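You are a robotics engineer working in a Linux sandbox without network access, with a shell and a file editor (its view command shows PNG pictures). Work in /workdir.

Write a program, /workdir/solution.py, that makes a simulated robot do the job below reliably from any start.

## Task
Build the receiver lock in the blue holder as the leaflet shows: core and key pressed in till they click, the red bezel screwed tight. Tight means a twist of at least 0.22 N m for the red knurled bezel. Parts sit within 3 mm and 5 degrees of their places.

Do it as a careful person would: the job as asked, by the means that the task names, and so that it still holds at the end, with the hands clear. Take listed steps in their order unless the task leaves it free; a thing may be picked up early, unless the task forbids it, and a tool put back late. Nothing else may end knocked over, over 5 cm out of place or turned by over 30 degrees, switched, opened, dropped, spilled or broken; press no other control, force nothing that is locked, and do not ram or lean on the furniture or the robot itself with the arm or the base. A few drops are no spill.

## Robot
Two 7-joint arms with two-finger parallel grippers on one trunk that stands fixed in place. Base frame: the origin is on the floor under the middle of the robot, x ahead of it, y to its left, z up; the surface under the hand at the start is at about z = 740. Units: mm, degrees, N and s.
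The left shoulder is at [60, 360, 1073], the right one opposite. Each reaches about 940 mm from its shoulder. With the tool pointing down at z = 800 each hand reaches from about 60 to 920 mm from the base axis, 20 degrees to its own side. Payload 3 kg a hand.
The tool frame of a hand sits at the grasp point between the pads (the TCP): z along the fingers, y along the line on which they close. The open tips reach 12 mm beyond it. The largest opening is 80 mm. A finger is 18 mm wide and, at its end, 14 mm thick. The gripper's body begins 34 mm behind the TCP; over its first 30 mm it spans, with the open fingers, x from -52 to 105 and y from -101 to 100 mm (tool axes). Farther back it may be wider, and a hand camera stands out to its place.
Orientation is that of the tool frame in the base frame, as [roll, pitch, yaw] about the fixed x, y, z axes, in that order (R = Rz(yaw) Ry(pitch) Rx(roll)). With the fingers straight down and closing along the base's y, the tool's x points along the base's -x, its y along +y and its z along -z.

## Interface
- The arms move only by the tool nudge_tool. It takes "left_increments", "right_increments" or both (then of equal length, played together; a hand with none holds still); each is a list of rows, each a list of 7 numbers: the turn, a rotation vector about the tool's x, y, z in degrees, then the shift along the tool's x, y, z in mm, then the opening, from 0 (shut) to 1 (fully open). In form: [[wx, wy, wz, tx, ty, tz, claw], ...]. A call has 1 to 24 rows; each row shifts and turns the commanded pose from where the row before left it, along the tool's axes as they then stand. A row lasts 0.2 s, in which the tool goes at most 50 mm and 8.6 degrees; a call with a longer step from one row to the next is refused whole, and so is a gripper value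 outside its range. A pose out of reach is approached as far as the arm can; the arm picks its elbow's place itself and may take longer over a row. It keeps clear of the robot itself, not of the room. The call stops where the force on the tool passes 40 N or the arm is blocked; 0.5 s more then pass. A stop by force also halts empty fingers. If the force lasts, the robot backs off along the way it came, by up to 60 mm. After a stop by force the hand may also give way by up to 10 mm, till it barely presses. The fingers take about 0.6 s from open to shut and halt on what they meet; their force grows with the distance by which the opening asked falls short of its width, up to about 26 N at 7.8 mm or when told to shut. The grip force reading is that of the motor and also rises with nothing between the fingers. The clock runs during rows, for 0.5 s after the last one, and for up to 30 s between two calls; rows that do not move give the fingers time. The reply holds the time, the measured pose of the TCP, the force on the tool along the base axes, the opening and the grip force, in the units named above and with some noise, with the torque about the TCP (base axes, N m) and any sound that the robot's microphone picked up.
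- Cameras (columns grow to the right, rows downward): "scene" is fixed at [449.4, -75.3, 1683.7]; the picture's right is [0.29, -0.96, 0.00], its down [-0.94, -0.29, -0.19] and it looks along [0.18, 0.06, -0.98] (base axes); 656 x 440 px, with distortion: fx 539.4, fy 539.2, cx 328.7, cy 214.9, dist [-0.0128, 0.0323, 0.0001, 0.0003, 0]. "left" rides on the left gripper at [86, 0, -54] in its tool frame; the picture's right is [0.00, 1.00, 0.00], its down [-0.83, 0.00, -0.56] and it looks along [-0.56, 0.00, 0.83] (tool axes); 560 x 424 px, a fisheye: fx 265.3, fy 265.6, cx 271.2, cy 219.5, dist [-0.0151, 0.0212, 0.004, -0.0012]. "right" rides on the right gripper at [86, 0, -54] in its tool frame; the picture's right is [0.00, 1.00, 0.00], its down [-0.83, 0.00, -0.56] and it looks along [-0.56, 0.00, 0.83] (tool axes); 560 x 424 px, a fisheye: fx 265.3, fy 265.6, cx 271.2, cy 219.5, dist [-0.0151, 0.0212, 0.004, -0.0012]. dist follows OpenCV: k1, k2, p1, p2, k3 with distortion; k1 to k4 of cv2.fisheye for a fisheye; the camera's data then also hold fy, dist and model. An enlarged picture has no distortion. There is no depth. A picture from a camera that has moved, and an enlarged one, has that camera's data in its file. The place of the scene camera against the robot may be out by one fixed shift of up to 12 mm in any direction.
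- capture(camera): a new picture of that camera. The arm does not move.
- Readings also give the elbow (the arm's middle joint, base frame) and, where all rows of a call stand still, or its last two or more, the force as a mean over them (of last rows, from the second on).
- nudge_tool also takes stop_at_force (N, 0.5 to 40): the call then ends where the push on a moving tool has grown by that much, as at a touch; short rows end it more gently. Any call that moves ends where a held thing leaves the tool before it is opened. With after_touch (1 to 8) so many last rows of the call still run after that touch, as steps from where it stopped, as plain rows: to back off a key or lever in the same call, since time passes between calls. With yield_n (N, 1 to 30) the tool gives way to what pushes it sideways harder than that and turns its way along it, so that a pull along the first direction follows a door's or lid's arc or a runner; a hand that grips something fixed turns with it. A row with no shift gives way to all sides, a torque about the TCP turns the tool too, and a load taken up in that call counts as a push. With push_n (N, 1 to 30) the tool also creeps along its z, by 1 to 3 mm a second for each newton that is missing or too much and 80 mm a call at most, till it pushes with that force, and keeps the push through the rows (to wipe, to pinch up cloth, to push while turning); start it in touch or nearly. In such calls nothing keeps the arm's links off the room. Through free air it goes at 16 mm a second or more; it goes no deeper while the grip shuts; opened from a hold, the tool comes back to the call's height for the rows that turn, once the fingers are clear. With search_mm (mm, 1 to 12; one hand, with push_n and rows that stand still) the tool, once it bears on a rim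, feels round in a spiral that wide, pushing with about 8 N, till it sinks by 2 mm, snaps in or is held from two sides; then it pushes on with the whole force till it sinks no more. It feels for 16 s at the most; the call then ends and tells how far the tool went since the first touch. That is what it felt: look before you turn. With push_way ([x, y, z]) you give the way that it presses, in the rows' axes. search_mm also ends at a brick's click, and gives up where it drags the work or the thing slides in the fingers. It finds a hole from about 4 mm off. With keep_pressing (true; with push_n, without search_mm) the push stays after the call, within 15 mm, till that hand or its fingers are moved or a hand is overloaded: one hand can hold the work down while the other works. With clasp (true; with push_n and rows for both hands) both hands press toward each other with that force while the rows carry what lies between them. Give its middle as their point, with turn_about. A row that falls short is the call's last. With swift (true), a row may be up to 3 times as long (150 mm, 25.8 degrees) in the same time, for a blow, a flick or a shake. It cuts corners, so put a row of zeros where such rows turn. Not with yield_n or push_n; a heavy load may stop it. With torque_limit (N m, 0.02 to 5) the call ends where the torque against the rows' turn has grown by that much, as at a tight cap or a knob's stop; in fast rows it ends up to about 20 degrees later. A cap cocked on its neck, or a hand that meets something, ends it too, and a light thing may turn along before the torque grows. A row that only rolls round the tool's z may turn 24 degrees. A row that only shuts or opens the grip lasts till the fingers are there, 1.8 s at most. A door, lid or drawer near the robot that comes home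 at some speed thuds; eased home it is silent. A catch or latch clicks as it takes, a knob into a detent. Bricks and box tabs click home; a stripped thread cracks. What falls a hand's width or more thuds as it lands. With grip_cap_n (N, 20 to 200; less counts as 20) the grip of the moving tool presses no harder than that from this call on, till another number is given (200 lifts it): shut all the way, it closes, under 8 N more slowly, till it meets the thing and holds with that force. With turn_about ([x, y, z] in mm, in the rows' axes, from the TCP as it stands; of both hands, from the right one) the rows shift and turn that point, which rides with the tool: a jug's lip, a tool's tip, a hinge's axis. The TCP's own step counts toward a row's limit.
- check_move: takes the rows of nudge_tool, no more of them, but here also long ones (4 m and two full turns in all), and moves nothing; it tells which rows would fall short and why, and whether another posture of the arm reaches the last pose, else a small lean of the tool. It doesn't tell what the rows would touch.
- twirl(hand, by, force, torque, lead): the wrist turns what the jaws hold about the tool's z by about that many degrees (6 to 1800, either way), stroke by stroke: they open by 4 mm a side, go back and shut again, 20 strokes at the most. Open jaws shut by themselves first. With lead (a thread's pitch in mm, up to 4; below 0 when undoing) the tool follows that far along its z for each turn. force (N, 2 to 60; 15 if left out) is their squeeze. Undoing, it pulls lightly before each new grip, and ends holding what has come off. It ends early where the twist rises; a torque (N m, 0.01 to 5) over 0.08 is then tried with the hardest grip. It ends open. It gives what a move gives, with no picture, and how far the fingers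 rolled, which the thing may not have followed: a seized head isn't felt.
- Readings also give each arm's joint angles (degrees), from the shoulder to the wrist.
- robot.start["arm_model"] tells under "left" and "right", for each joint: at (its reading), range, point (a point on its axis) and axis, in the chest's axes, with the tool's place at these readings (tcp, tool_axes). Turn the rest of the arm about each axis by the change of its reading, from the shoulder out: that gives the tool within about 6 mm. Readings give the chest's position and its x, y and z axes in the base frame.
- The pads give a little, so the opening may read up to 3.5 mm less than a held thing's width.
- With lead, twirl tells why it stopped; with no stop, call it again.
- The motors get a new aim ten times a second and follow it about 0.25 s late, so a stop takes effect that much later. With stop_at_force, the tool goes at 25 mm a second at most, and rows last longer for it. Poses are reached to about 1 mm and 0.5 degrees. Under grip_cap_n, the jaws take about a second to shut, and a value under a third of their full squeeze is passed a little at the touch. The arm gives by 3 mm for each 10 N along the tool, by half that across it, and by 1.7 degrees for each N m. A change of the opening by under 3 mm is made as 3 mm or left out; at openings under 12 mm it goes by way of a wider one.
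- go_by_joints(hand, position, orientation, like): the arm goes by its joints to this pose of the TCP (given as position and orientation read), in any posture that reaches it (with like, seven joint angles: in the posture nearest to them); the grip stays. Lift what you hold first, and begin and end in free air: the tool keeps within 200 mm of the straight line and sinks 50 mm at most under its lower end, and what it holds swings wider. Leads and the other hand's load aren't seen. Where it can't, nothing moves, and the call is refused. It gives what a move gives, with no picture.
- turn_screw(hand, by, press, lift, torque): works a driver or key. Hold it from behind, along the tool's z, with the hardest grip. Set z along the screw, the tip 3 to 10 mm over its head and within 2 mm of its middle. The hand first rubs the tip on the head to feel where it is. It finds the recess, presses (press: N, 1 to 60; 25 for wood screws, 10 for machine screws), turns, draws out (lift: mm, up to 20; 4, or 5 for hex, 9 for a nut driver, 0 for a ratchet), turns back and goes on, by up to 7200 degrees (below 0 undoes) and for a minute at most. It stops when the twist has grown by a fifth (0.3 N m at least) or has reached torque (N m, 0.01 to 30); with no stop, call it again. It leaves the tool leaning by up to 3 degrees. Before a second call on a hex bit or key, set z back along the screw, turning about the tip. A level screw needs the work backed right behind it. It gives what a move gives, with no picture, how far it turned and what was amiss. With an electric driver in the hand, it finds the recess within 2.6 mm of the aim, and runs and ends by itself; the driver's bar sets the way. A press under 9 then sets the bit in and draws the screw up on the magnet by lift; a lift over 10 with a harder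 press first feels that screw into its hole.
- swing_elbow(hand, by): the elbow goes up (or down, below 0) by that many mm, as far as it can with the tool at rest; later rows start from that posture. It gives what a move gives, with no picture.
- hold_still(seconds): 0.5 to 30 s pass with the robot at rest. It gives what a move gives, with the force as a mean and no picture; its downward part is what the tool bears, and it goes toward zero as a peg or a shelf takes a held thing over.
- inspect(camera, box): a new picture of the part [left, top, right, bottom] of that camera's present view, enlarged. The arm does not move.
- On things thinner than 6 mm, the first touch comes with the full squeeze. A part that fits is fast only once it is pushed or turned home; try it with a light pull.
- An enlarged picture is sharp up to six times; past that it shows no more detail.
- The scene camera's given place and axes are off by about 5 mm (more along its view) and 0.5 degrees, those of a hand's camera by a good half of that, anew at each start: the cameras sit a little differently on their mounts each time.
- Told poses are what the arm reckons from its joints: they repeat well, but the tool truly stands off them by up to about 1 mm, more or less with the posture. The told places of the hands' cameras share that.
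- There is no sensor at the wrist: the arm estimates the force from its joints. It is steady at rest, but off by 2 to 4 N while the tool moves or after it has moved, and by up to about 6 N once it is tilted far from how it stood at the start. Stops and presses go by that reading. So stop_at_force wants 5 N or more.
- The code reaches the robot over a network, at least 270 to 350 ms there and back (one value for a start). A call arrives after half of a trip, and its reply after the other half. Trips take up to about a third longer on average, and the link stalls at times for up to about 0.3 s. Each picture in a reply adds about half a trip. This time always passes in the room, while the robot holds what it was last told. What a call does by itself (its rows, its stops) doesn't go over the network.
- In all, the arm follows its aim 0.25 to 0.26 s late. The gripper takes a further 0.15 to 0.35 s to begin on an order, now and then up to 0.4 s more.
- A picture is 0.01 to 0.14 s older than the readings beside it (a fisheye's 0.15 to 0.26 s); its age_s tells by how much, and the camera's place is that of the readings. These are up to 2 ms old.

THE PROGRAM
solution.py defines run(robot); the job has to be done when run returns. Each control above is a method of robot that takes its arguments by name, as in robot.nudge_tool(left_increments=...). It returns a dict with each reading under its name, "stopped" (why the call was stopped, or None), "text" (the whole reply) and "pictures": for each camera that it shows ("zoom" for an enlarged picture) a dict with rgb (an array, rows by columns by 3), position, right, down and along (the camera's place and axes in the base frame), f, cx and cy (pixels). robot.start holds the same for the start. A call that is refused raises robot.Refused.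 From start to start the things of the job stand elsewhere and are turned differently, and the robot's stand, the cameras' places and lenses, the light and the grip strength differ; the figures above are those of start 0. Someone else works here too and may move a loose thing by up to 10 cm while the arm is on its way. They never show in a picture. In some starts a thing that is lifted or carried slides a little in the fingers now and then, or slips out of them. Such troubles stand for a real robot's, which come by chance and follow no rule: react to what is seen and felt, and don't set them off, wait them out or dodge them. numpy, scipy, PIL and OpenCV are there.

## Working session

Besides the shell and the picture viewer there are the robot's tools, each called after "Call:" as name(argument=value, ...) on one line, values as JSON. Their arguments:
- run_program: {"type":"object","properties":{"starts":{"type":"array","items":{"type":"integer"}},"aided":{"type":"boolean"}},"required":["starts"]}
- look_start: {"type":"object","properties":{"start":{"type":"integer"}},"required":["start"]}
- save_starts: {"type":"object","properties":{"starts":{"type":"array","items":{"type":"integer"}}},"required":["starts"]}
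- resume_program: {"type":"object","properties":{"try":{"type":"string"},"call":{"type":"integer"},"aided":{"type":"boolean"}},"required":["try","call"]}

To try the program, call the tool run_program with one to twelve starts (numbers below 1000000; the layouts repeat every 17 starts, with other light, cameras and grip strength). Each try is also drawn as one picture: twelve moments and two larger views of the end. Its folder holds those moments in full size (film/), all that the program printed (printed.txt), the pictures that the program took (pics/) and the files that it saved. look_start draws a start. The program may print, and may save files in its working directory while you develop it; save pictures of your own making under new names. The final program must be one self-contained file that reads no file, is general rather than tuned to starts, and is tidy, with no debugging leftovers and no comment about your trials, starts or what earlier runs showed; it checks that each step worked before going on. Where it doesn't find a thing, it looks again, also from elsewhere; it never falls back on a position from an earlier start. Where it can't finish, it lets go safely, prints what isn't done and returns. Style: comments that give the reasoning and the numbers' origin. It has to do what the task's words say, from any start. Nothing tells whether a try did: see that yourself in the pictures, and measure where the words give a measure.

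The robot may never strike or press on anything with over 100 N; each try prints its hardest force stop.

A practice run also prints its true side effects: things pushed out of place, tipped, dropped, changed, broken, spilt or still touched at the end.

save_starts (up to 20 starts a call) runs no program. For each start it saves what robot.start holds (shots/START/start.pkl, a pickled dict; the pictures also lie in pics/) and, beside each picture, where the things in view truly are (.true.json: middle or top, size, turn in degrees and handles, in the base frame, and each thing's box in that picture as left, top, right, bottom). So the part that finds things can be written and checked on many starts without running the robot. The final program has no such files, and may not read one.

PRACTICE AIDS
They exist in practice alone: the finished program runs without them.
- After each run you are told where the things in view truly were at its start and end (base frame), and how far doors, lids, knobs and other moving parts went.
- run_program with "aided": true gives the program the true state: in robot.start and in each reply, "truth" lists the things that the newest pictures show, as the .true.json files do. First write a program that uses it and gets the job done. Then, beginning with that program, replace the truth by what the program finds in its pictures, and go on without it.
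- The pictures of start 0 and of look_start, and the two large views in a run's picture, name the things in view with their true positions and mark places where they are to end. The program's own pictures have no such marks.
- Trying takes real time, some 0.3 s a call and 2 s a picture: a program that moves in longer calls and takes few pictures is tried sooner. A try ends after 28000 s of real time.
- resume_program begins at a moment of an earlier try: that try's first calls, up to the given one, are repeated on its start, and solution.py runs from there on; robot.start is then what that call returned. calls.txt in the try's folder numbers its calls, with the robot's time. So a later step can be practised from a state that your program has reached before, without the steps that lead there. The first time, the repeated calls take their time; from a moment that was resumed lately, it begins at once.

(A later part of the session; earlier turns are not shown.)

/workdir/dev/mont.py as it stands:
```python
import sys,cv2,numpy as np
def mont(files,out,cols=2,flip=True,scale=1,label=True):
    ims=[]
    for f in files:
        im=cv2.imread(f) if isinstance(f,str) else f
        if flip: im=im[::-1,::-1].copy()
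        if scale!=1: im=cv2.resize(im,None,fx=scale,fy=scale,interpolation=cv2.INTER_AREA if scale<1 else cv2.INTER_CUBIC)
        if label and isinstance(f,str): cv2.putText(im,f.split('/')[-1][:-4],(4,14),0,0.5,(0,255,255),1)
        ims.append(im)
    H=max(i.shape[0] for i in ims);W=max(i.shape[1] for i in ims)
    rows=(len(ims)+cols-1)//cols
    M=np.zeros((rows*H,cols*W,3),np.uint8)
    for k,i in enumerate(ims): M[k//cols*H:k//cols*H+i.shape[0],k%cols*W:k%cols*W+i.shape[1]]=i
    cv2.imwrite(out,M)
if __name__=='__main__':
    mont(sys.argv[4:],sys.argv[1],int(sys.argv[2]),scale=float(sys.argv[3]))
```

```bash
cd /workdir; cut -c1-260 runs/020_start4/out.txt | grep -v '^    s' | grep -v hint | grep -v '] at ' | head -230
```

```text
[   0] ===== shell 0.0
[   0] SAVED shell calls 0
[   2] calibrated right 0.85 [-2.53 -0.06  3.11]
[   4] calibrated left 0.7 [ 1.25 -0.21 -3.49]
[  12] swung right 14.8 0.24 [-0.15 -0.09  0.21  0.05  0.07 -0.16  0.05]
[  13] swung left 17.7 0.27 [-0.7  -0.06  0.83  0.07 -0.34 -0.09  0.01]
[  30] fixtures (0.25, [916.0, -107.0], -92) (0.52, [642.0, 112.0], -98) (0.5, [637.0, -205.0], 18)
[  94] found shell 0.84 0.56
[  94] found boot 0.7 0.61
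[  94] found bezel 0.52 0.52
[  94] found barrel 0.51 0.48
[  94] found core 0.51 0.27
[  94] found plunger 0.46 0.33
[ 113] swung left 56.1 0.49 [ 0.84  0.18 -1.14 -0.22  1.08  0.23 -0.75]
[ 114] near board 0.63 719.62 [-0.24  0.8   0.5 ]
[ 114] examined shell 0.52 [704.15   1.02 779.95] [-0.  0.  1.] [([704.0, 1.0, 779.0], 0, 153.0)]
[ 116] pick shell right 0.02 40 [ 0.  0. 45.] [ 0.  0. -1.]
[ 118] swung left 61.3 0.49 [ 0.07 -0.02 -0.19  0.06  0.18 -0.15  0.02]
[ 121] swung right 66.0 0.48 [-0.19  0.1   0.28 -0.06 -0.41 -0.05  0.05]
[ 122] aim 0.64 [0.14 0.3  0.18] [-0.03  0.02 -0.42]
[ 125] aim 0.65 [-0.    0.05 -0.31] [-0.    0.01 -0.03]
[ 132] closed 29.7 43.3 [-0.3 -0.2  0.1]
[ 136] held 0.66 0.36 [ 0.08  0.19 -0.04] [-0.41  0.22 -0.05] 29.7 43.3
[ 138] held 0.65 0.37 [-0.01 -0.01 -0.01] [-0.   -0.01 -0.03] 29.7 43.3
[ 138] seating 0.15 0.64
[ 145] swung right 87.5 0.24 [-2.07  0.03  2.05  0.17 -0.34 -0.28  0.17]
[ 148] held 0.62 0.33 [-0.05 -0.02  0.05] [ 0.05  0.05 -0.1 ] 29.7 42.9
[ 148] holder 0.8 499.29 [ 1.63 -0.09  0.07] [-0.09 -0.02 -0.24]
[ 156] held 0.65 0.33 [ 0.05  0.02 -0.02] [-0.04 -0.01  0.07] 29.7 43.0
[ 156] holder 0.83 886.18 [ 0.03  0.12 -0.03] [-0.12 -0.05 -0.02]
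[ 161] lined up [-0.26 -0.66  2.23] [-0.09  0.13  0.21] [ 0.2  0.5 -0.5]
[ 164] lowered 2 [-0.55 -0.39  1.63] [1.2 0.2 0.2]
[ 167] call nudge_tool right 104.8 None stopped in row 6 (right hand): the force on the tool changed by as much as was asked; the commanded pose now l
[ 167] down [-0.45 -0.39  1.23] [ 1.3 -0.3 -0.7]
[ 172] holder 0.75 684.68 [-0.11  0.01  0.34] [ 0.11 -0.01  0.05]
[ 173] review 0.54 594.08 [-0.66 -0.15  1.24] [ 0.01  0.02 -0.47] [0.54, 0.54, 0.25, 0.17, 0.18] [([583.0, -223.0, 790.0], 0, -162.0)]
[ 173] ===== pin 110.6
[ 173] SAVED pin calls 56
[ 176] swung left 117.0 0.92 [-0.86  0.2   1.19 -0.19 -1.12  0.23  0.81]
[ 179] swung left 120.2 0.6 [-0.24 -0.14  0.19  0.22 -0.25 -0.18  0.3 ]
[ 180] near board 0.66 1148.93 [ 0.21  0.08 -0.3 ]
[ 180] examined pin 0.36 [720.11 109.06 765.62] [-0.14 -0.99  0.01] [([720.0, 109.0, 765.0], 90, -6.0)]
[ 180] pick pin right 1.3 26 [ 0.27  2.89 66.78] [-0.09 -0.96 -0.26]
[ 183] swung left 124.3 0.78 [ 0.17  0.08 -0.29 -0.14 -0.02  0.35 -0.18]
[ 186] swung right 129.4 0.52 [ 0.58  0.14 -0.75 -0.41  0.61  0.7  -0.37]
[ 186] aim 0.66 [0.34 0.06 0.23] [ 0.08 -0.01 -0.42]
[ 189] aim 0.65 [-0.   -0.16  0.01] [ 0.03 -0.01  0.02]
[ 195] closed 15.4 43.1 [ 0.9  0.  -0.6]
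[ 199] held 0.55 0.55 [ 0.25 -0.02  0.16] [-0.   -0.36 -0.08] 15.4 42.7
[ 201] held 0.55 0.55 [0.02 0.02 0.02] [ 0.    0.02 -0.01] 15.4 42.7
[ 201] seating 0.58 75.15
[ 208] swung right 151.6 0.43 [-1.35  0.06  1.53 -0.1  -0.75  0.03  0.61]
[ 210] held 0.51 0.28 [-0.1  -0.02 -0.08] [ 0.   -0.18  0.05] 15.4 42.7
[ 210] holder 0.54 338.25 [-0.74  0.58 -0.39] [0.06 0.01 0.02]
[ 210] lock 0.33 [ 0.14 -0.15 -0.02] [-0.11 -0.01  0.26]
[ 218] held 0.53 0.29 [ 0.07 -0.03 -0.02] [0.   0.01 0.07] 15.4 43.3
[ 218] holder 0.55 932.86 [-0.1  -0.04 -0.13] [ 0.15  0.02 -0.04]
[ 218] lock 0.35 [-0.28  0.36  0.07] [0.36 0.18 1.06]
[ 222] lined up [-0.14  0.19  1.4 ] [ 0.17 -0.05 -0.22] [-1.3 -0.2 -0.7]
[ 225] lowered 2 [-0.57 -0.16  2.11] [-0.4 -0.8 -0.4]
[ 227] call nudge_tool right 168.6 None stopped in row 7 (right hand): the force on the tool changed by as much as was asked; the commanded pose now l
[ 227] down [-0.17  0.04  0.91] [-0.3 -0.6  1.2]
[ 235] swung right 177.8 0.26 [-0.26 -0.02  0.28  0.03 -0.23 -0.08 -0.  ]
[ 236] holder 0.65 1497.85 [ 0.28  0.26 -0.12] [-0.02  0.07  0.15]
[ 236] lock 0.61 [ 0.44 -0.11  0.37] [-0.16 -0.48 -1.48]
[ 237] review 0.57 437.76 [ 0.4  -1.38 32.13] [-0.2   0.63 -2.12] [0.37, 0.3, 0.3, 0.32, 0.33, 0.33, 0.37, 0.35, 0.35, 0.43, 0.42, 0.41, 0.57, 0.57, 0.55, 0.35] [([664.0, -196.0, 771.0], 90, 108.0)]
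[ 240] swung right 185.2 0.38 [ 0.21 -0.02 -0.2   0.04  0.21 -0.22 -0.12]
[ 254] call nudge_tool right 200.7 None stopped in row 16 (right hand): the force on the tool changed by as much as was asked; the commanded pose now 
[ 254] pushed 32.13 36.94 [0.2 0.9 0.7]
[ 260] holder 0.74 1749.16 [-0.03 -0.21  0.28] [-0.2   0.08 -0.23]
[ 260] lock 0.69 [-0.05 -0.01 -0.09] [-0.01  0.06  0.66]
[ 260] review 0.64 328.04 [ 0.21 -0.72  0.07] [0.25 0.03 0.01] [0.64, 0.64, 0.37, 0.37, 0.37, 0.34, 0.32, 0.28, 0.28, 0.28, 0.28, 0.26, 0.28, 0.26, 0.24, 0.23] [([633.0, -206.0, 771.0], 90, 107.0)]
[ 260] ===== plunger 207.1
[ 260] SAVED plunger calls 111
[ 265] swung left 214.8 1.06 [-1.51 -0.09  1.62  0.33 -1.46 -0.12  0.74]
[ 267] swung left 218.0 0.81 [ 0.57 -0.1  -0.7   0.22  0.55 -0.13 -0.05]
[ 268] near board 0.75 149.01 [-0.05 -0.81  0.64]
[ 268] examined plunger 0.8 [762.3  200.03 759.71] [ 0. -0.  1.] [([763.0, 200.0, 759.0], 0, -24.0)]
[ 269] pick plunger left 0.03 29.7 [ 0.   0.  24.5] [ 0.  0. -1.]
[ 272] swung left 224.0 0.36 [ 0.64  0.06 -0.78  0.05  0.53  0.04  0.01]
[ 273] aim 0.76 [0.58 0.01 0.16] [ 0.08 -0.19 -0.  ]
[ 275] aim 0.77 [-0.06  0.16 -0.27] [ 0.01  0.01 -0.02]
[ 282] closed 18.2 43.1 [0.1 2.2 2.2]
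[ 286] held 0.65 0.65 [0.07 0.03 0.26] [-0.05  0.23  0.  ] 18.2 42.7
[ 287] held 0.66 0.66 [ 0.    0.02 -0.02] [-0.01 -0.01 -0.  ] 18.2 42.7
[ 287] seating 0.03 0.11
[ 292] held 0.64 0.64 [-1.19 -0.06  1.02] [0.08 0.25 0.02] 18.2 43.1
[ 293] holder 0.36 2165.78 [-0.   -0.36 -0.84] [0.   0.29 0.5 ]
[ 293] lock 0.26 [ 0.51 -0.1  -0.48] [ 0.03 -0.15 -1.07]
[ 300] held 0.68 0.69 [ 0.87  0.03 -0.72] [ 0.02 -0.26 -0.  ] 18.2 43.5
[ 300] holder 0.4 3657.85 [-0.91  1.11  0.35] [-0.12  0.1   1.21]
[ 300] lock 0.35 [ 0.01 -0.04  0.15] [-0.05 -0.04 -0.31]
[ 306] lined up [0.9  0.57 1.88] [ 0.13 -0.32  0.34] [-1.2  2.1  3.1]
[ 310] lowered 33.5 [ 0.46  0.61 33.18] [0.2 2.2 2.7]
[ 316] holder 0.62 1729.9 [0.13 0.29 0.57] [ 0.09 -0.28  0.27]
[ 316] lock 0.64 [-0.04 -0.02  0.01] [-0.01  0.03 -0.2 ]
[ 316] review 0.57 46.1 [-0.08 -0.19 -0.71] [ 0.22  0.08 -0.  ] [0.55, 0.54, 0.54, 0.52, 0.02, 0.04, 0.05, 0.1, 0.34, 0.37, 0.36, 0.38, 0.27, 0.26, 0.27, 0.18, 0.24, 0.1, 0.11] [([583.0, -223.0, 784.0], 0, -63.0)]
[ 316] ===== barrel 264.1
[ 316] SAVED barrel calls 146
[ 322] near board 0.66 349.83 [-0.12  0.06  0.03]
[ 322] examined barrel 0.65 [717.87 246.13 750.  ] [0.3  0.95 0.  ] [([717.0, 246.0, 750.0], 90, 162.0)]
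[ 323] pick barrel left 0.55 29.8 [ 5.65 -1.59 10.05] [-0.94  0.26  0.21]
[ 327] swung left 277.9 0.37 [ 0.62  0.25 -0.64 -0.21  0.55  0.44 -0.26]
[ 328] aim 0.77 [-0.53  0.14  0.81] [-0.28  0.28 -0.24]
[ 331] aim 0.48 [0.   0.   0.02] [-0.    0.01 -0.  ]
[ 338] closed 0.0 31.6 [0.8 0.9 0.8]
barrel: the fingers didn't close on the barrel
[ 339] TROUBLE [([769.0, 279.0, 750.0], 90, 166.0)]
[ 345] near board 0.85 263.67 [0.09 0.67 0.1 ]
[ 346] examined barrel 0.16 [728.62 232.19 750.23] [ 0.99 -0.14  0.  ] [([769.0, 279.0, 750.0], 90, 166.0)]
barrel: the barrel isn't where it was
[ 347] TROUBLE [([769.0, 279.0, 750.0], 90, 166.0)]
[ 349] swung left 305.8 0.44 [ 0.07 -0.12 -0.19  0.06  0.38 -0.15 -0.28]
[ 351] swung right 308.7 0.33 [-0.77 -0.01  0.98  0.09 -0.57  0.02  0.32]
[ 356] swung right 313.6 0.41 [ 0.15  0.11 -0.09 -0.05 -0.03  0.04 -0.05]
[ 358] swung left 316.6 0.49 [-0.95 -0.16  1.2   0.37 -0.44 -0.19  0.37]
[ 368] fixtures (0.51, [922.0, -107.0], -91) (0.57, [642.0, 112.0], -98) (0.4, [639.0, -204.0], 18)
[ 372] found barrel 0.52 0.47
[ 382] examined barrel 0.61 [769.32 278.64 749.91] [ 0.25  0.97 -0.01] [([769.0, 279.0, 750.0], 90, 166.0)]
[ 383] pick barrel left 0.54 29.8 [ 5.63 -1.63 10.  ] [-0.94  0.27  0.21]
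[ 388] swung left 342.8 0.29 [ 0.75  0.08 -1.07 -0.05  1.17  0.01 -0.59]
[ 389] aim 0.74 [0.04 0.53 0.7 ] [ 0.11 -0.24  0.09]
[ 391] aim 0.72 [0.02 0.11 0.01] [ 0.04 -0.11 -0.02]
[ 397] closed 18.9 42.8 [0.3 0.8 2.6]
[ 401] held 0.65 0.65 [ 0.3   0.07 -0.78] [ 0.17 -0.04 -0.11] 18.6 42.6
[ 402] held 0.65 0.65 [ 0.03  0.01 -0.03] [ 0.17 -0.   -0.02] 18.6 42.6
[ 402] seating inf 102.31
[ 402] meet [540.   0. 850.] [ 0.   -0.71 -0.71] 0.74 [-0.63  0.68 -0.38]
[ 413] swung left 366.5 0.22 [-2.24  0.11  2.44 -0.05 -0.95 -0.7   0.5 ]
[ 415] held 0.68 0.68 [ 0.24 -0.06 -0.15] [0.16 0.15 0.07] 18.6 42.3
[ 422] swung right 372.9 0.57 [-0.97  0.09  1.27 -0.12 -0.47 -0.38  0.41]
[ 425] aim 0.72 [ 0.66 -1.1  -0.57] [-0.22 -0.52  0.22]
[ 429] aim 0.72 [-0.11 -0.12  0.05] [-0.    0.06  0.01]
[ 440] closed 18.4 43.0 [ 0.4 -0.6  0.1]
[ 447] swung left 394.5 0.44 [ 1.73 -0.06 -1.79  0.14 -0.56 -0.17  0.56]
[ 450] held 0.65 0.45 [-0.24  0.09  0.24] [ 0.05 -0.11  0.19] 18.4 42.6
[ 452] held 0.65 0.46 [ 0.02  0.01 -0.02] [-0.03  0.    0.19] 18.4 42.6
[ 452] seating 0.13 0.17
[ 457] swung right 401.6 0.46 [ 0.92  0.03 -0.92 -0.05  0.11  0.14 -0.2 ]
[ 459] held 0.57 0.33 [-0.26 -0.01  0.27] [ 0.09  0.27 -0.57] 18.4 42.9
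[ 459] holder 0.42 2251.02 [-0.83 -0.21 -0.21] [ 0.14 -0.24  0.47]
[ 459] lock 0.43 [-0.06  0.22 -0.11] [0.2  0.05 0.36]
[ 466] held 0.66 0.35 [ 0.25  0.02 -0.22] [-0.08 -0.07  0.17] 18.4 43.5
[ 466] holder 0.55 3613.19 [-0.26  0.58 -0.08] [0.   0.07 0.47]
[ 466] lock 0.51 [-0.17 -0.12 -0.12] [-0.13  0.24 -0.03]
[ 470] lined up [-0.44  0.48  2.36] [-0.34  0.09 -0.06] [0.3 0.4 2.4]
[ 473] lowered 7.5 [-0.09  0.37  6.76] [-0.8  0.1  0.7]
[ 478] swung right 425.6 0.32 [ 0.59  0.08 -0.49 -0.05  0.35  0.06 -0.08]
[ 479] holder 0.64 1809.96 [-0.5   0.19 -0.06] [-0.26  0.15  0.68]
[ 479] lock 0.68 [-0.09 -0.1   0.1 ] [-0.19  0.05 -0.24]
[ 479] review 0.7 192.92 [-0.04 -0.04 -0.59] [ 0.4  -0.04  0.03] [0.7, 0.27, 0.22, 0.11, 0.11, 0.1, 0.1, 0.08, 0.07, 0.07, 0.09, 0.04] [([583.0, -223.0, 807.0], 0, 18.0)]
[ 479] ===== core 425.6
[ 479] SAVED core calls 244
[ 483] swung left 433.1 0.51 [-1.07  0.01  1.   -0.04 -0.68  0.21  0.39]
[ 486] near board 0.69 294.27 [-0.41 -0.33 -0.51]
[ 487] examined core 0.55 [649.74 211.64 758.57] [0.86 0.48 0.17] [([650.0, 212.0, 758.0], 80, -151.0)]
[ 492] near board 0.73 409.94 [0.4  0.26 1.41]
[ 492] examined boot 0.41 [603.05 213.1  762.06] [-0.01  0.01 -1.  ] [([603.0, 214.0, 762.0], 0, -159.0)]
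[ 493] pick core left 1.65 22.4 [ 5.91 -0.04 12.41] [-0.99  0.01 -0.17]
[ 496] swung left 448.5 0.48 [ 0.2  -0.03 -0.24 -0.05  0.26  0.07 -0.2 ]
[ 497] aim 0.63 [0.62 0.58 0.19] [ 0.27 -0.16  0.02]
[ 499] aim 0.63 [-0.1  -0.18  0.13] [-0.1  -0.07  0.  ]
[ 504] closed 11.3 43.1 [1.  1.6 1.4]
[ 508] held 0.65 0.4 [ 0.74  0.08 -0.35] [-0.14  1.87 -0.3 ] 11.3 43.0
[ 509] held 0.63 0.39 [ 0.05 -0.01 -0.04] [0.06 0.04 0.06] 11.3 43.0
[ 509] seating inf 82.45
[ 509] meet [540.   0. 850.] [ 0.3  -0.17 -0.94] 1.38 [-0.77  0.44 -0.46]
[ 514] held 0.6 0.37 [-0.33 -0.04  0.18] [ 0.29 -0.06  0.22] 11.3 43.2
[ 521] swung right 474.3 0.52 [-1.07  0.3   2.02 -0.45 -1.49 -0.2   0.54]
[ 522] aim 0.39 [ 0.03  0.18 -2.33] [-2.86 -4.93  0.01]
[ 526] aim 0.38 [-0.02  0.   -0.47] [-0.4  -0.79  0.08]
[ 538] closed 16.8 43.1 [ 0.9 -1.2  0.8]
core: the fingers didn't close on the core
[ 542] TROUBLE [([545.0, -3.0, 846.0], 62, 149.0)]
[ 546] held 0.56 0.28 [-0.03 -0.    0.05] [0.28 0.18 0.05] 11.3 43.3
[ 546] seating inf 82.57
[ 546] meet [540.   0. 850.] [ 0.3  -0.17 -0.94] 1.45 [-0.77  0.44 -0.46]
[ 549] held 0.55 0.28 [-0.06 -0.01  0.03] [ 0.06 -0.02  0.02] 11.3 43.3
[ 553] aim 0.4 [-0.36 -0.26 -2.44] [-2.7  -5.05  0.06]
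[ 558] aim 0.35 [ 2.37 -1.4   3.55] [-0.83 -1.11 -0.1 ]
[ 570] closed 12.9 42.8 [0.7 2.  0. ]
[ 579] held 0.64 0.42 [-0.8  -0.13  1.34] [ 0.2   6.41 -0.37] 12.9 43.0
[ 581] held 0.65 0.42 [-0.06  0.    0.04] [0.03 0.01 0.37] 12.9 43.0
[ 581] seating 0.16 6.8
[ 585] swung right 523.4 0.81 [ 1.87  0.04 -1.95 -0.18  0.25  0.34 -0.09]
[ 588] held 0.56 0.36 [-0.3   0.    0.34] [-0.28  0.41 -0.77] 12.9 42.9
[ 588] holder 0.46 2095.37 [ 0.55 -0.21 -0.24] [ 0.16 -0.1  -0.01]
[ 588] lock 0.36 [-0.13 -0.08  0.13] [-0.03  0.05 -0.21]
[ 595] held 0.69 0.43 [ 0.07 -0.02 -0.11] [ 0.26 -0.27  0.8 ] 12.9 42.2
[ 595] holder 0.51 3367.09 [-0.07  0.36 -0.02] [-0.   -0.02  0.18]
[ 595] lock 0.43 [-0.03 -0.19  0.14] [-0.02 -0.   -0.1 ]
[ 600] lined up [0.38 0.58 2.18] [ 0.04 -0.21 -0.09] [-1.1  1.   0.2]
[ 607] lowered 4 [-0.07  0.36  4.36] [-0.1  0.4  1.5]
[ 610] press 840.0 [0.2 0.3 2.1]
[ 614] press 839.0 [-1.   1.1  1.8]
[ 617] press 837.8 [1.3 1.4 3.6]
[ 620] press 837.6 [-0.8  1.8  6.5]
[ 622] press 837.6 [0.4 1.1 8.1]
[ 625] press 837.5 [-0.5  2.  12. ]
[ 627] call nudge_tool right 550.1 snap None
[ 627] press 836.4 [ 0.4  0.4 11.8]
[ 627] pressed [-0.07  0.86 -0.94] [ 0.4  0.4 11.8]
[ 635] holder 0.56 2136.65 [ 0.07  0.14 -0.51] [-0.18  0.07 -0.12]
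[ 635] lock 0.58 [-0.27  0.18  0.39] [0.18 0.01 0.35]
[ 636] review 0.67 226.04 [ 0.09  0.12 -0.49] [ 0.   -0.38 -1.16] [0.67, 0.31, 0.25, 0.19, 0.1, 0.13, 0.15, 0.15, 0.19, 0.11] [([582.0, -222.0, 814.0], 0, -163.0)]
[ 636] ===== boot 557.9
[ 636] SAVED boot calls 330
[ 636] pick boot left 0.05 45.8 [ 0.  0. 24.] [ 0.  0. -1.]
[ 640] swung left 566.5 0.43 [ 0.62  0.03 -0.59  0.01  0.12  0.06  0.24]
[ 641] aim 0.62 [0.21 0.51 0.6 ] [-0.14 -1.07 -0.01]
[ 643] aim 0.62 [ 0.07  0.22 -0.32] [-0.08  0.06 -0.01]
[ 649] closed 33.6 2.2 [-0.8  2.7  2.8]
[ 652] held 0.37 0.38 [-0.82 -0.01  0.11] [ 0.04 -1.28 -0.51] 33.6 1.3
[ 654] held 0.37 0.38 [-0.05  0.02  0.01] [ 0.2  -0.13 -0.38] 33.6 1.3
[ 654] seating 0.11 1.99
[ 659] swung left 587.5 0.35 [-0.77 -0.09  1.29  0.21 -1.02 -0.1   0.46]
[ 660] held 0.35 0.35 [-0.52 -0.04  0.38] [-0.05 -0.31 -0.6 ] 33.8 1.6
[ 660] holder 0.34 2395.84 [ 1.53 -1.66 -0.61] [-0.3  -0.1  -1.19]
[ 660] lock 0.23 [ 0.15 -0.13 -0.08] [-0.18 -0.1  -0.35]
[ 667] held 0.36 0.31 [ 0.15 -0.02  0.02] [ 0.24 -0.25  0.02] 33.6 1.8
[ 667] holder 0.39 3969.16 [-0.37 -0.19  0.83] [-0.14 -0.19 -0.03]
[ 667] lock 0.27 [ 0.14  0.08 -0.14] [0.07 0.15 0.43]
[ 671] lined up [0.21 0.27 1.32] [-0.17  0.01 -0.12] [-0.5  1.9  0.2]
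[ 678] lowered 14 [ 1.11  0.15 14.82] [1.2 1.6 2.5]
[ 683] holder 0.59 2059.81 [0.76 0.17 0.04] [ 0.16 -0.24 -0.08]
[ 683] lock 0.48 [ 0.04 -0.16 -0.44] [-0.14  0.31 -0.39]
[ 683] review 0.56 320.65 [0.8  0.35 0.1 ] [ 0.74 -0.8   4.25] [0.56, 0.46, 0.35, 0.24, 0.15, 0.14, 0.14, 0.14, 0.16, 0.17, 0.16, 0.12, 0.1, 0.09, 0.08, 0.07, 0.07, 0.09, 0.1, 0.09] [([583.0, -222.0, 797.0], 0, 177.0)]
[ 683] ===== bezel 611.1
[ 683] SAVED bezel calls 362
[ 688] near board 0.69 422.79 [ 0.27  0.97 -0.25]
```

```bash
cd /workdir && cat > dev/v.sh <<'E'
#!/bin/bash
# compact view of a run's log
cut -c1-${W:-190} runs/$1/out.txt | grep -v '^    s' | grep -v hint | grep -v '] at ' | grep -v swung | grep -v SAVED
E
chmod +x dev/v.sh; dev/v.sh 020_start4 | sed -n '/===== bezel/,$p' | grep -v 'holder\|lock 0' ; echo; echo START 0; dev/v.sh 020_start0 | head -60
```

```text
[ 683] ===== bezel 611.1
[ 688] near board 0.69 422.79 [ 0.27  0.97 -0.25]
[ 688] examined bezel 0.69 [631.92  92.73 756.98] [-0. -0.  1.] [([631.0, 92.0, 756.0], 0, 123.0)]
[ 688] pick bezel right 0.0 46 [ 0.   0.  15.5] [ 0.  0. -1.]
[ 694] aim 0.8 [-1.38 -0.06  0.23] [0.22 0.25 0.  ]
[ 696] aim 0.78 [ 0.17 -0.06 -0.05] [-0.    0.01  0.  ]
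[ 702] closed 34.5 42.9 [-0.4  2.2  1.1]
[ 705] held 0.73 0.73 [-0.48  0.1  -0.01] [-0.07 -0.06  0.  ] 34.5 42.8
[ 706] held 0.72 0.72 [0. 0. 0.] [ 0.   -0.01  0.  ] 34.5 42.8
[ 706] seating 0.01 0.09
[ 711] held 0.75 0.75 [-0.27 -0.03  0.23] [-0.08  0.04  0.01] 34.5 42.7
[ 718] held 0.77 0.77 [ 0.25  0.02 -0.2 ] [ 0.09 -0.   -0.  ] 34.5 43.3
[ 723] lined up [0.15 0.22 2.22] [ 0.43  0.12 -0.14] [-0.3 -0.7  0.6]
[ 728] lowered 5 [ 0.08 -0.29  4.23] [ 1.8  1.7 -1.4]
[ 732] call nudge_tool right 664.2 None stopped in row 7 (right hand): the force on the tool changed by as much as was asked; the commanded pose now l
[ 732] down [ 0.18 -0.19  4.13] [1.8 1.6 0.7]
[ 741] review 0.75 286.22 [-0.71  0.14  4.47] [ 0.64  0.42 -0.03] [0.24, 0.75, 0.75, 0.75, 0.09, 0.12, 0.11, 0.19, 0.09] [([583.0, -223.0, 821.0], 0, 105.0)]
[ 860] twirl 900.0 7 [-0.7  -0.19 -2.79] [-0.3  0.4  0.4] 53.6
[ 916] call twirl right 789.6 None the twist at the wrist rose to the torque asked for
[ 916] twirl 169.0 4 [-0.4   0.11 -3.19] [-0.5 -0.1 -1.2] 52.7
[ 920] review 0.82 281.49 [-0.37  0.27  0.22] [0.21 0.71 0.01] [0.82, 0.82, 0.2, 0.15, 0.1, 0.2, 0.17, 0.12, 0.14] [([583.0, -223.0, 817.0], 0, 81.0)]
[ 920] ===== key 794.6
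[ 927] near board 0.81 866.06 [ 0.2  -0.4  -0.16]
[ 928] examined key 0.6 [569.68  47.55 774.88] [ 0.05 -0.01  1.  ] [([569.0, 48.0, 775.0], 3, -98.0)]
[ 929] pick key right 0.03 15.8 [ 0.  0. 47.] [ 0.  0. -1.]
[ 935] aim 0.69 [-0.64 -0.6   3.47] [ 1.    0.12 -0.18]
[ 937] aim 0.67 [-0.18 -1.11  0.05] [ 0.56 -0.01 -0.1 ]
[ 943] closed 5.3 42.5 [-2.1  0.9  0.5]
[ 946] held 0.65 0.65 [0.58 0.05 0.21] [-0.44  0.51  0.34] 5.3 43.1
[ 948] held 0.65 0.69 [ 0.42 -0.04 -0.13] [ 0.05 -0.87  0.04] 5.3 43.1
[ 948] seating 0.11 0.69
[ 952] held 0.58 0.55 [-0.65 -0.    0.54] [ 0.14 -0.11 -0.36] 5.3 43.2
[ 965] held 0.56 0.57 [-1.26  0.1   1.41] [ 0.53  1.07 -0.91] 5.3 42.8
[ 976] lined up [-0.31  0.34  1.71] [ 0.24 -0.03 -0.1 ] [ 0.9  0.8 -0.2]
[ 989] lowered 4 [-0.14  0.24  5.11] [ 0.6 -0.9  4.4]
[ 994] press 858.7 [ 0.7 -1.2  4.2]
[ 999] press 857.8 [ 0.3 -1.3  4.7]
[1004] call nudge_tool right 852.9 snap None
[1004] press 856.1 [-0.3 -1.5  5.1]
[1004] pressed [-0.24  0.24  0.81] [-0.3 -1.5  5.1]
[1015] review 0.73 115.26 [-0.15  0.1   0.4 ] [ 0.29  0.75 -0.3 ] [0.73, 0.73, 0.73, 0.26, 0.18, 0.12, 0.13, 0.15, 0.14, 0.11, 0.1] [([585.0, -222.0, 833.0], 1, -163.0)]
The lock is built.

START 0
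[   0] ===== shell 0.0
[   2] calibrated right 0.75 [-1.84  0.29 -3.24]
[   4] calibrated left 0.68 [ 1.27  3.39 -2.77]
[  30] fixtures (0.38, [915.0, -46.0], -90) (0.53, [648.0, 162.0], -95) (0.61, [633.0, -128.0], -170)
[  91] found bezel 0.61 0.61
[  91] found boot 0.45 0.45
[  91] found barrel 0.54 0.37
[  91] found shell 0.57 0.31
[  91] found core 0.46 0.15
[  91] found plunger 0.53 0.31
[ 111] near board 0.87 299.94 [-0.39 -0.19 -1.55]
[ 112] examined shell 0.59 [691.99 272.03 780.17] [ 0.   -0.01  1.  ] [([692.0, 272.0, 779.0], 0, -14.0)]
[ 112] pick shell left 0.24 40 [ 0.  0. 45.] [ 0.  0. -1.]
[ 117] aim 0.67 [ 0.47  0.08 -0.53] [-0.01 -0.21 -0.06]
[ 119] aim 0.68 [-0.25  0.06  0.02] [ 0.01  0.01 -0.  ]
[ 126] closed 28.8 25.6 [ 0.2 -1.2  1.3]
[ 130] held 0.65 0.45 [-0.69 -0.05  0.05] [ 0.05  0.17 -0.46] 28.8 25.8
[ 132] held 0.65 0.44 [-0.01 -0.    0.01] [0.   0.02 0.04] 28.8 25.8
[ 132] seating 0.34 0.02
[ 143] held 0.61 0.4 [-0.12 -0.01  0.13] [-0.    0.11  0.12] 28.8 25.8
[ 143] holder 0.35 761.84 [-0.82 -0.12 -0.4 ] [ 0.01 -0.03 -0.2 ]
[ 152] held 0.62 0.42 [ 0.15  0.03 -0.08] [-0.07  0.06 -0.09] 28.8 26.2
[ 152] holder 0.33 1331.43 [ 0.08 -1.17  0.33] [ 0.   -0.   -0.32]
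[ 158] lined up [0.17 0.23 1.77] [-0.12 -0.04 -0.24] [-0.2 -0.5 -1.3]
[ 161] call nudge_tool left 100.5 None stopped in row 7 (left hand): the force on the tool changed by as much as was asked; the commanded pose now li
[ 165] call nudge_tool left 103.0 None stopped in row 8 (left hand): the force on the tool changed by as much as was asked; the commanded pose now li
[ 165] lowered 2 [ 0.25  0.13 10.27] [ 1.  -1.1  0.6]
shell: the shell didn't go in
[ 170] TROUBLE [([689.0, -119.0, 825.0], 1, 9.0)]
[ 171] held 0.63 0.43 [-0.06 -0.03  0.  ] [ 0.08 -0.1  -0.03] 28.8 26.2
[ 171] seating 0.21 0.08
[ 175] held 0.6 0.6 [-0.11 -0.01  0.06] [ 0.07 -0.05 -0.1 ] 28.8 25.8
[ 175] holder 0.34 767.51 [-0.36  1.04 -0.2 ] [ 0.   -0.    0.22]
[ 186] held 0.62 0.41 [ 0.14  0.04 -0.06] [-0.14  0.15  0.17] 28.8 26.0
[ 186] holder 0.35 1341.84 [ 0.08 -0.75  0.31] [0.   0.02 0.18]
[ 191] lined up [0.18 0.88 1.24] [ 0.37 -0.03  0.34] [ 0.  -0.6 -1. ]
[ 194] call nudge_tool left 122.0 None stopped in row 6 (left hand): the force on the tool changed by as much as was asked; the commanded pose now li
[ 198] call nudge_tool left 124.8 None stopped in row 10 (left hand): the force on the tool changed by as much as was asked; the commanded pose now l
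[ 198] lowered 2 [0.95 0.19 9.75] [ 0.6 -1.   1.8]
shell: the shell didn't go in
[ 202] TROUBLE [([689.0, -119.0, 825.0], 0, 10.0)]
[ 203] held 0.62 0.42 [-0.02 -0.02 -0.02] [ 0.1  -0.1  -0.01] 28.8 26.2
[ 203] seating 0.2 0.08
[ 207] held 0.61 0.6 [-0.12 -0.04  0.06] [ 0.08 -0.07 -0.13] 28.8 26.2
[ 207] holder 0.35 772.1 [ 0.05  1.38 -0.35] [ 0.01 -0.03 -0.13]
[ 217] held 0.61 0.41 [ 0.16  0.07 -0.07] [-0.17  0.17  0.2 ] 28.8 25.2
[ 217] holder 0.34 1350.14 [-0.06 -0.45  0.44] [ 0.01 -0.02  0.05]
[ 222] lined up [-0.2  -0.59  1.78] [-0.09 -0.07 -0.13] [-0.8 -0.5 -0.4]
[ 225] call nudge_tool left 144.2 None stopped in row 6 (left hand): the force on the tool changed by as much as was asked; the commanded pose now li
[ 229] call nudge_tool left 146.6 None stopped in row 8 (left hand): the force on the tool changed by as much as was asked; the commanded pose now li
[ 229] lowered 2 [ 0.45 -0.71  9.18] [-0.5 -0.5  2.5]
shell: the shell didn't go in
[ 233] TROUBLE [([689.0, -120.0, 825.0], 1, 9.0)]
[ 235] held 0.62 0.42 [-0.03 -0.03 -0.02] [ 0.08 -0.09 -0.09] 28.8 26.0
[ 235] seating 0.19 0.09
[ 239] held 0.6 0.49 [-0.13 -0.05  0.05] [ 0.1  -0.11 -0.15] 28.8 26.0
[ 239] holder 0.35 774.75 [ 0.15  0.88 -0.91] [ 0.    0.   -0.14]
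[ 250] held 0.62 0.42 [ 0.18  0.07 -0.08] [-0.17  0.18  0.29] 28.8 26.0
[ 250] holder 0.34 1355.43 [ 0.05 -0.54  0.54] [0.02 0.01 0.16]
[ 256] lined up [0.76 0.29 2.12] [ 0.16 -0.11  0.3 ] [ 0.  -1.3 -1.7]
```

```bash
cd /workdir && echo START 9; dev/v.sh 020_start9 | sed -n '/===== pin/,$p' | head -40; echo START 6;  dev/v.sh 020_start6 | sed -n '/===== core/,$p' | head -70; cat runs/020_start4/printed.txt | tail -5; ls runs/020_start4 | grep -v jpg
```

```text
START 9
[ 172] ===== pin 107.2
[ 178] near board 0.61 1157.54 [0.15 0.33 0.78]
[ 178] examined pin 0.23 [742.25 261.74 763.56] [ 0.01 -1.   -0.08] [([743.0, 262.0, 765.0], 90, 2.0)]
pin: the pin isn't where it was
[ 179] TROUBLE [([743.0, 262.0, 765.0], 90, 2.0)]
[ 200] fixtures (0.58, [910.0, 75.0], -88) (0.5, [663.0, 255.0], -90) (0.44, [656.0, -64.0], 15)
[ 209] near board 0.58 1243.78 [ 0.66  0.35 -0.39]
[ 210] examined pin 0.42 [742.17 262.66 764.5 ] [ 0. -1.  0.] [([743.0, 262.0, 765.0], 90, 2.0)]
[ 210] pick pin left 1.59 21.0 [-0.66  2.93 66.  ] [ 0.22 -0.98 -0.  ]
[ 214] aim 0.53 [-0.01  0.39  0.4 ] [ 0.18  0.   -0.06]
[ 217] aim 0.51 [-0.16  0.19 -0.24] [-0.17 -0.02 -0.02]
[ 224] closed 15.4 20.7 [0.3 0.1 0.8]
[ 228] held 0.43 0.38 [ 0.75  0.   -0.22] [-0.   -0.42 -0.11] 15.4 20.9
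[ 229] held 0.42 0.36 [ 0.08 -0.01 -0.05] [0.   0.07 0.  ] 15.4 20.9
[ 229] seating 0.55 90.32
[ 241] held 0.44 0.34 [ 0.01 -0.09 -0.06] [-0.   -0.08  0.2 ] 15.4 21.2
[ 241] holder 0.51 566.71 [ 0.05  0.26 -1.41] [0.06 0.02 0.59]
[ 241] lock 0.42 [-0.28  0.01 -0.09] [0.11 0.06 0.12]
[ 248] held 0.47 0.35 [-0.02 -0.01 -0.03] [-0.   -0.07  0.04] 15.4 21.3
[ 248] holder 0.35 1548.05 [0.6  0.19 0.25] [ 0.08 -0.02 -0.03]
[ 248] lock 0.26 [-0.73 -0.15 -0.29] [0.02 0.06 0.23]
[ 253] lined up [0.1  0.02 2.86] [0.41 0.09 0.13] [-0.6 -0.2 -2.6]
[ 255] lowered 2 [-0.14  0.24  1.78] [-1.2  0.3 -1.2]
[ 258] call nudge_tool left 195.1 None stopped in row 6 (left hand): the force on the tool changed by as much as was asked; the commanded pose now li
[ 258] down [-0.14 -0.06  1.18] [-1.   0.1  0.2]
[ 264] holder 0.53 1705.3 [ 0.75  0.71 -0.38] [-0.19  0.39  0.05]
[ 264] lock 0.47 [0.38 0.14 0.95] [ 0.16 -0.29 -0.59]
[ 264] review 0.48 436.56 [ 0.15 -1.09 32.47] [-0.71 -0.52 -0.04] [0.31, 0.27, 0.25, 0.27, 0.29, 0.29, 0.32, 0.3, 0.29, 0.38, 0.38, 0.33, 0.47, 0.48, 0.47, 0.33] [([684.0, -58.0, 771.0], 90,
pin: the left hand can't get to the lock
[ 265] TROUBLE [([684.0, -58.0, 771.0], 90, -74.0)]
[ 267] holder 0.39 1805.88 [-0.23 -0.58 -0.76] [-0.12  0.09 -0.16]
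[ 267] lock 0.34 [0.47 0.22 0.47] [-0.02 -0.33 -0.33]
[ 268] review 0.44 421.99 [ 0.36  0.15 31.87] [-0.07  0.01  0.46] [0.27, 0.26, 0.25, 0.28, 0.29, 0.29, 0.29, 0.29, 0.29, 0.32, 0.32, 0.3, 0.44, 0.44, 0.44, 0.3] [([684.0, -58.0, 771.0], 90, 
pin: the left hand can't get to the lock
[ 269] TROUBLE [([684.0, -58.0, 771.0], 90, -74.0)]
[ 271] holder 0.56 1751.6 [-0.34  0.19  1.17] [0.09 0.14 0.11]
[ 271] lock 0.45 [ 0.35 -0.37 -0.51] [-0.31 -0.37 -0.26]
[ 272] review 0.51 435.61 [ 0.41 -0.94 32.01] [ 0.08  0.21 -0.02] [0.33, 0.27, 0.27, 0.3, 0.31, 0.31, 0.34, 0.32, 0.32, 0.39, 0.39, 0.37, 0.49, 0.51, 0.4, 0.32] [([684.0, -58.0, 771.0], 90, 
pin: the left hand can't get to the lock
[ 273] TROUBLE [([684.0, -58.0, 771.0], 90, -74.0)]
START 6
[ 499] ===== core 444.6
[ 505] examined core 0.56 [726.98 352.45 749.5 ] [ 0.96 -0.24  0.17] [([727.0, 353.0, 748.0], 81, 68.0)]
[ 505] pick core left 0.85 22.4 [ 3.73 -4.59  9.6 ] [-0.62  0.76 -0.17]
[ 509] aim 0.61 [-0.27  0.46  0.05] [0.47 0.28 0.13]
[ 511] aim 0.62 [-0.21  0.17  0.19] [-0.01  0.01 -0.01]
[ 518] closed 11.4 39.1 [ 1.3 -1.3 -1.7]
[ 522] held 0.53 0.26 [0.2  0.02 0.38] [-0.13  0.68 -0.77] 11.4 39.0
[ 524] held 0.53 0.27 [ 0.05  0.   -0.03] [-0.01  0.05  0.04] 11.4 39.0
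[ 524] seating inf 80.84
[ 524] meet [540.   0. 850.] [ 0.17 -0.3  -0.94] 0.26 [-0.71  0.53 -0.47]
[ 527] call nudge_tool left 478.0 thud stopped in row 5 (left hand): the held thing left the tool; the commanded pose is now the measured one
core: stopped in row 5 (left hand): the held thing left the tool; the commanded pose is now the measured one
[ 528] TROUBLE [([651.0, 361.0, 748.0], 81, 84.0)]
[ 552] fixtures (0.56, [924.0, -2.0], -91) (0.54, [664.0, 204.0], -90) (0.31, [623.0, -80.0], -17)
[ 555] found core 0.3 0.14
[ 568] examined core 0.47 [651.14 360.31 748.71] [-0.98  0.13  0.16] [([651.0, 361.0, 748.0], 81, 84.0)]
[ 569] pick core left 1.78 22.4 [0.66 5.89 9.54] [-0.11 -0.98 -0.16]
[ 575] aim 0.62 [0.17 0.4  0.89] [-2.19  0.3   0.42]
[ 578] aim 0.63 [ 0.09 -0.05  0.17] [-0.58  0.03  0.08]
[ 584] closed 11.6 39.3 [-0.9 -0.4  1.6]
[ 587] call nudge_tool left 537.6 None stopped in row 7 (left hand): the held thing left the tool; the commanded pose is now the measured one
core: stopped in row 7 (left hand): the held thing left the tool; the commanded pose is now the measured one
[ 588] TROUBLE [([684.0, 379.0, 748.0], 81, -125.0)]
[ 616] fixtures (0.53, [923.0, -2.0], -91) (0.56, [665.0, 204.0], -90) (0.31, [623.0, -80.0], -17)
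[ 620] found boot 0.56 0.55
[ 620] found core 0.33 0.12
[ 633] examined core 0.5 [683.19 376.03 749.14] [-0.85  0.51  0.15] [([683.0, 377.0, 748.0], 81, -125.0)]
[ 634] pick core left 1.91 22.4 [ 2.2  -5.57  8.26] [-0.37  0.93  0.06]
[ 638] aim 0.51 [ 0.28  0.43 -0.24] [-0.3   0.58  0.23]
[ 641] aim 0.53 [-0.22 -0.04 -0.11] [-0.06  0.04  0.01]
[ 647] closed 11.6 38.9 [-0.2  0.5  3.3]
[ 650] held 0.62 0.62 [-0.57  0.   -0.4 ] [-0.04  0.91 -0.05] 11.6 38.8
[ 652] held 0.62 0.35 [ 0.02  0.01 -0.01] [ 0.07  0.01 -0.02] 11.6 38.8
[ 652] seating inf 92.67
[ 652] meet [540.   0. 850.] [ 0.   -0.34 -0.94] 0.21 [ 0.35  0.9  -0.28]
[ 662] held 0.63 0.34 [ 0.01 -0.03 -0.05] [ 0.08 -0.11 -0.  ] 11.4 38.8
core: no clear way for the right hand
[ 664] TROUBLE [([537.0, -9.0, 845.0], 74, -25.0)]
[ 665] held 0.63 0.34 [-0.01  0.01  0.02] [ 0.15  0.04 -0.04] 11.4 38.9
[ 665] seating inf 92.75
[ 666] meet [540.   0. 850.] [ 0.   -0.34 -0.94] 0.19 [ 0.34  0.9  -0.28]
[ 667] held 0.63 0.34 [ 0.01 -0.02 -0.02] [ 0.06 -0.02  0.06] 11.4 38.9
core: no clear way for the right hand
[ 670] TROUBLE [([537.0, -9.0, 845.0], 74, -25.0)]
[ 671] held 0.63 0.34 [ 0.01  0.   -0.01] [ 0.03  0.   -0.02] 11.4 39.3
[ 671] seating inf 92.76
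[ 671] meet [540.   0. 850.] [ 0.   -0.34 -0.94] 0.19 [ 0.35  0.9  -0.28]
[ 673] held 0.63 0.34 [-0.01 -0.    0.01] [ 0.01 -0.   -0.01] 11.4 39.3
core: no clear way for the right hand
[ 676] TROUBLE [([537.0, -9.0, 845.0], 74, -25.0)]
[ 677] held 0.62 0.34 [-0.    0.    0.01] [ 0.07  0.02 -0.02] 11.4 38.8
[ 677] seating inf 92.75
[ 677] meet [540.   0. 850.] [ 0.   -0.34 -0.94] 0.19 [ 0.34  0.9  -0.28]
[ 679] held 0.63 0.35 [ 0.02 -0.01 -0.02] [-0.06  0.01  0.02] 11.4 38.8
core: no clear way for the right hand
[ 682] TROUBLE [([537.0, -9.0, 845.0], 74, -25.0)]
[ 683] held 0.63 0.34 [-0.01  0.01  0.  ] [ 0.01 -0.02 -0.09] 11.4 38.5
[ 683] seating inf 92.76
[ 683] meet [540.   0. 850.] [ 0.   -0.34 -0.94] 0.19 [ 0.34  0.9  -0.28]
[ 685] held 0.63 0.34 [0.   0.01 0.01] [-0.01  0.04 -0.03] 11.4 38.5
core: no clear way for the right hand
[ 687] TROUBLE [([537.0, -9.0, 845.0], 74, -25.0)]
[ 688] held 0.63 0.34 [ 0.01 -0.02 -0.01] [ 0.01 -0.01  0.08] 11.4 39.0
[ 688] seating inf 92.73
[ 689] meet [540.   0. 850.] [ 0.   -0.34 -0.94] 0.19 [ 0.34  0.9  -0.28]
[ 690] held 0.63 0.34 [-0.01  0.01  0.  ] [-0.01 -0.03 -0.08] 11.4 39.0
core: no clear way for the right hand
[ 693] TROUBLE [([537.0, -9.0, 845.0], 74, -25.0)]
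[ 694] held 0.62 0.34 [ 0.01 -0.   -0.  ] [0.05 0.06 0.02] 11.4 38.5
[ 694] seating inf 92.7
barrel.pkl
bezel.pkl
boot.pkl
calls.txt
core.pkl
film
film.png
key.pkl
log.pkl
out.txt
pics
pin.pkl
plunger.pkl
printed.txt
shell.pkl
solution.py
```

```bash
cd /workdir/runs/020_start0 && ls *.jpg | head -20; python3 ../../dev/mont.py /workdir/tmp/m.png 2 1.0 s0{08,10}_target.jpg
```

```text
s001_examine.jpg
s002_examine.jpg
s003_aim.jpg
s004_aim.jpg
s005_held.jpg
s006_held.jpg
s007_held.jpg
s008_target.jpg
s009_held.jpg
s010_target.jpg
s011_held.jpg
s012_held.jpg
s013_target.jpg
s014_held.jpg
s015_target.jpg
s016_held.jpg
s017_held.jpg
s018_target.jpg
s019_held.jpg
s020_target.jpg
```

View /workdir/tmp/m.png

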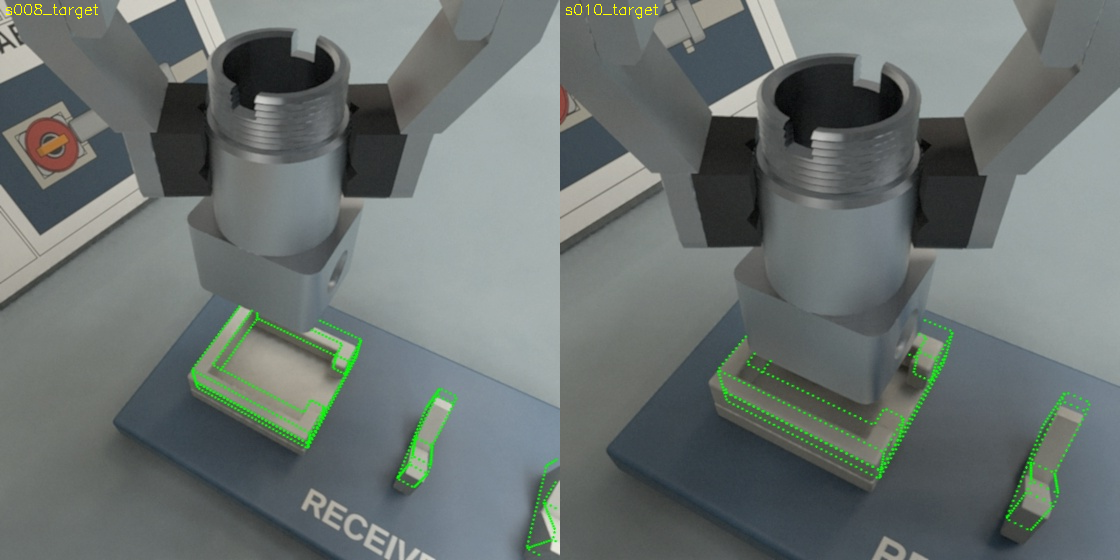

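```bash
cd /workdir/runs/020_start4 && ls *target.jpg | tr '\n' ' '; python3 ../../dev/mont.py /workdir/tmp/m.png 3 0.9 $(ls *target.jpg | sed -n '4p;6p;8p;10p;12p;14p')
```

```text
s008_target.jpg s010_target.jpg s019_target.jpg s021_target.jpg s031_target.jpg s033_target.jpg s053_target.jpg s055_target.jpg s075_target.jpg s077_target.jpg s084_target.jpg s086_target.jpg s095_target.jpg s097_target.jpg s107_target.jpg s109_target.jpg 
```

View /workdir/tmp/m.png

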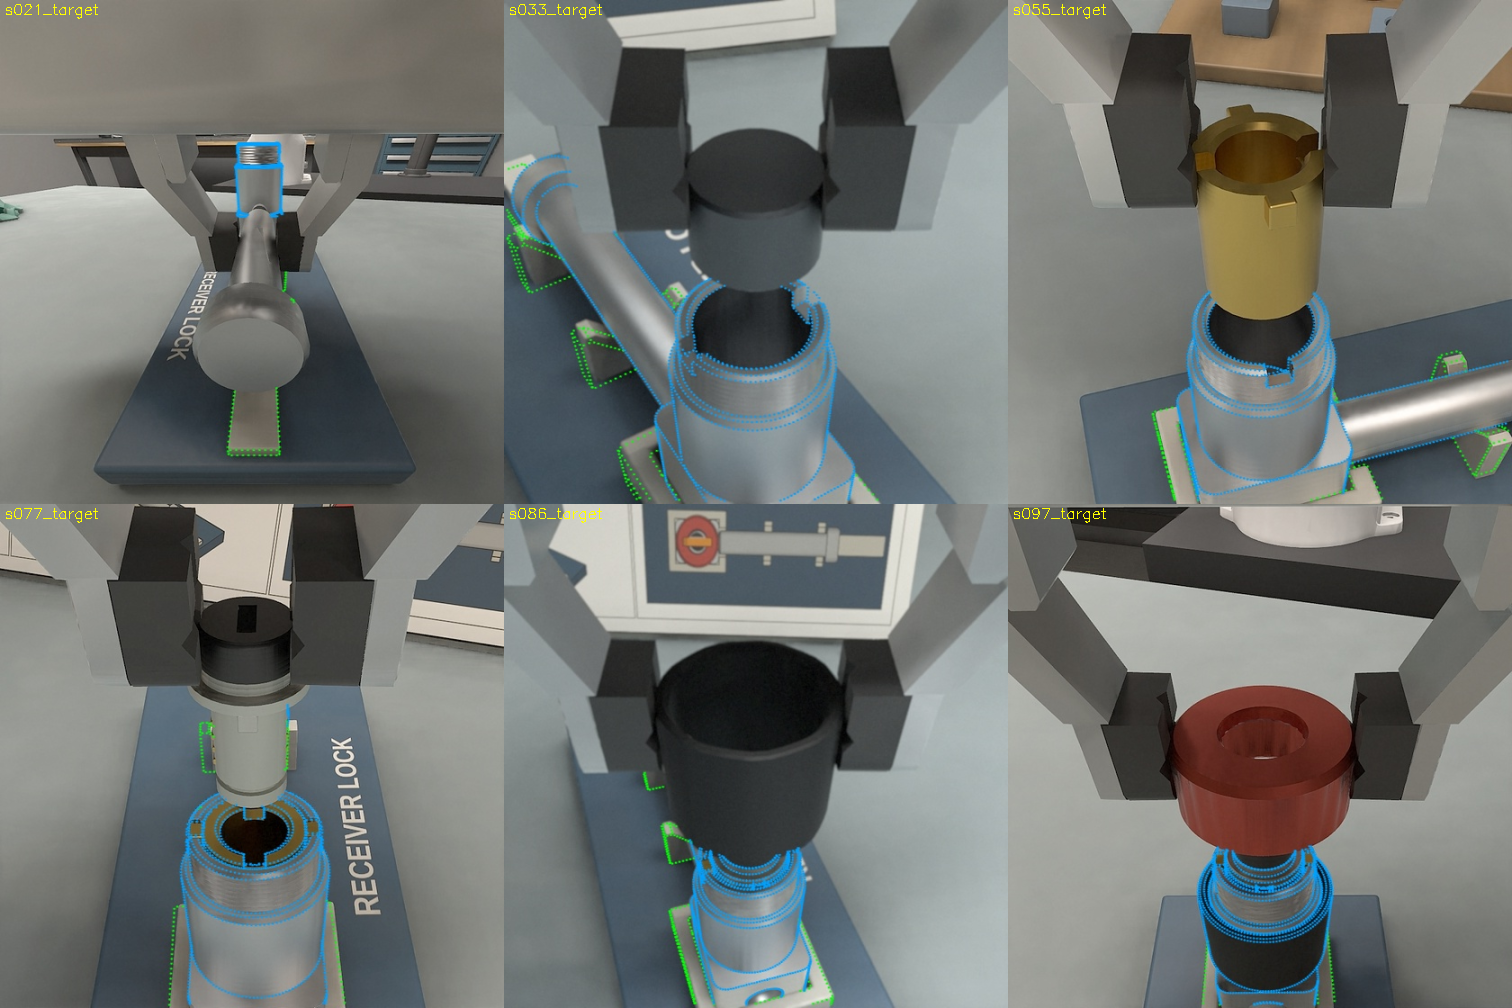

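```bash
cd /workdir/runs/020_start4 && grep -n -A1 "aim 0.39\|aim 0.38\|aim 0.35\|aim 0.4 \|examined pin" out.txt | grep ' s0' ; grep -A2 "examined pin 0.23" ../020_start9/out.txt | grep ' s0'; 
```

```text
71-    s012_examine c61
269-    s066_aim c273
271-    s067_aim c276
283-    s070_aim c290
285-    s071_aim c293
    s012_examine c57
    s013_examine c57
```

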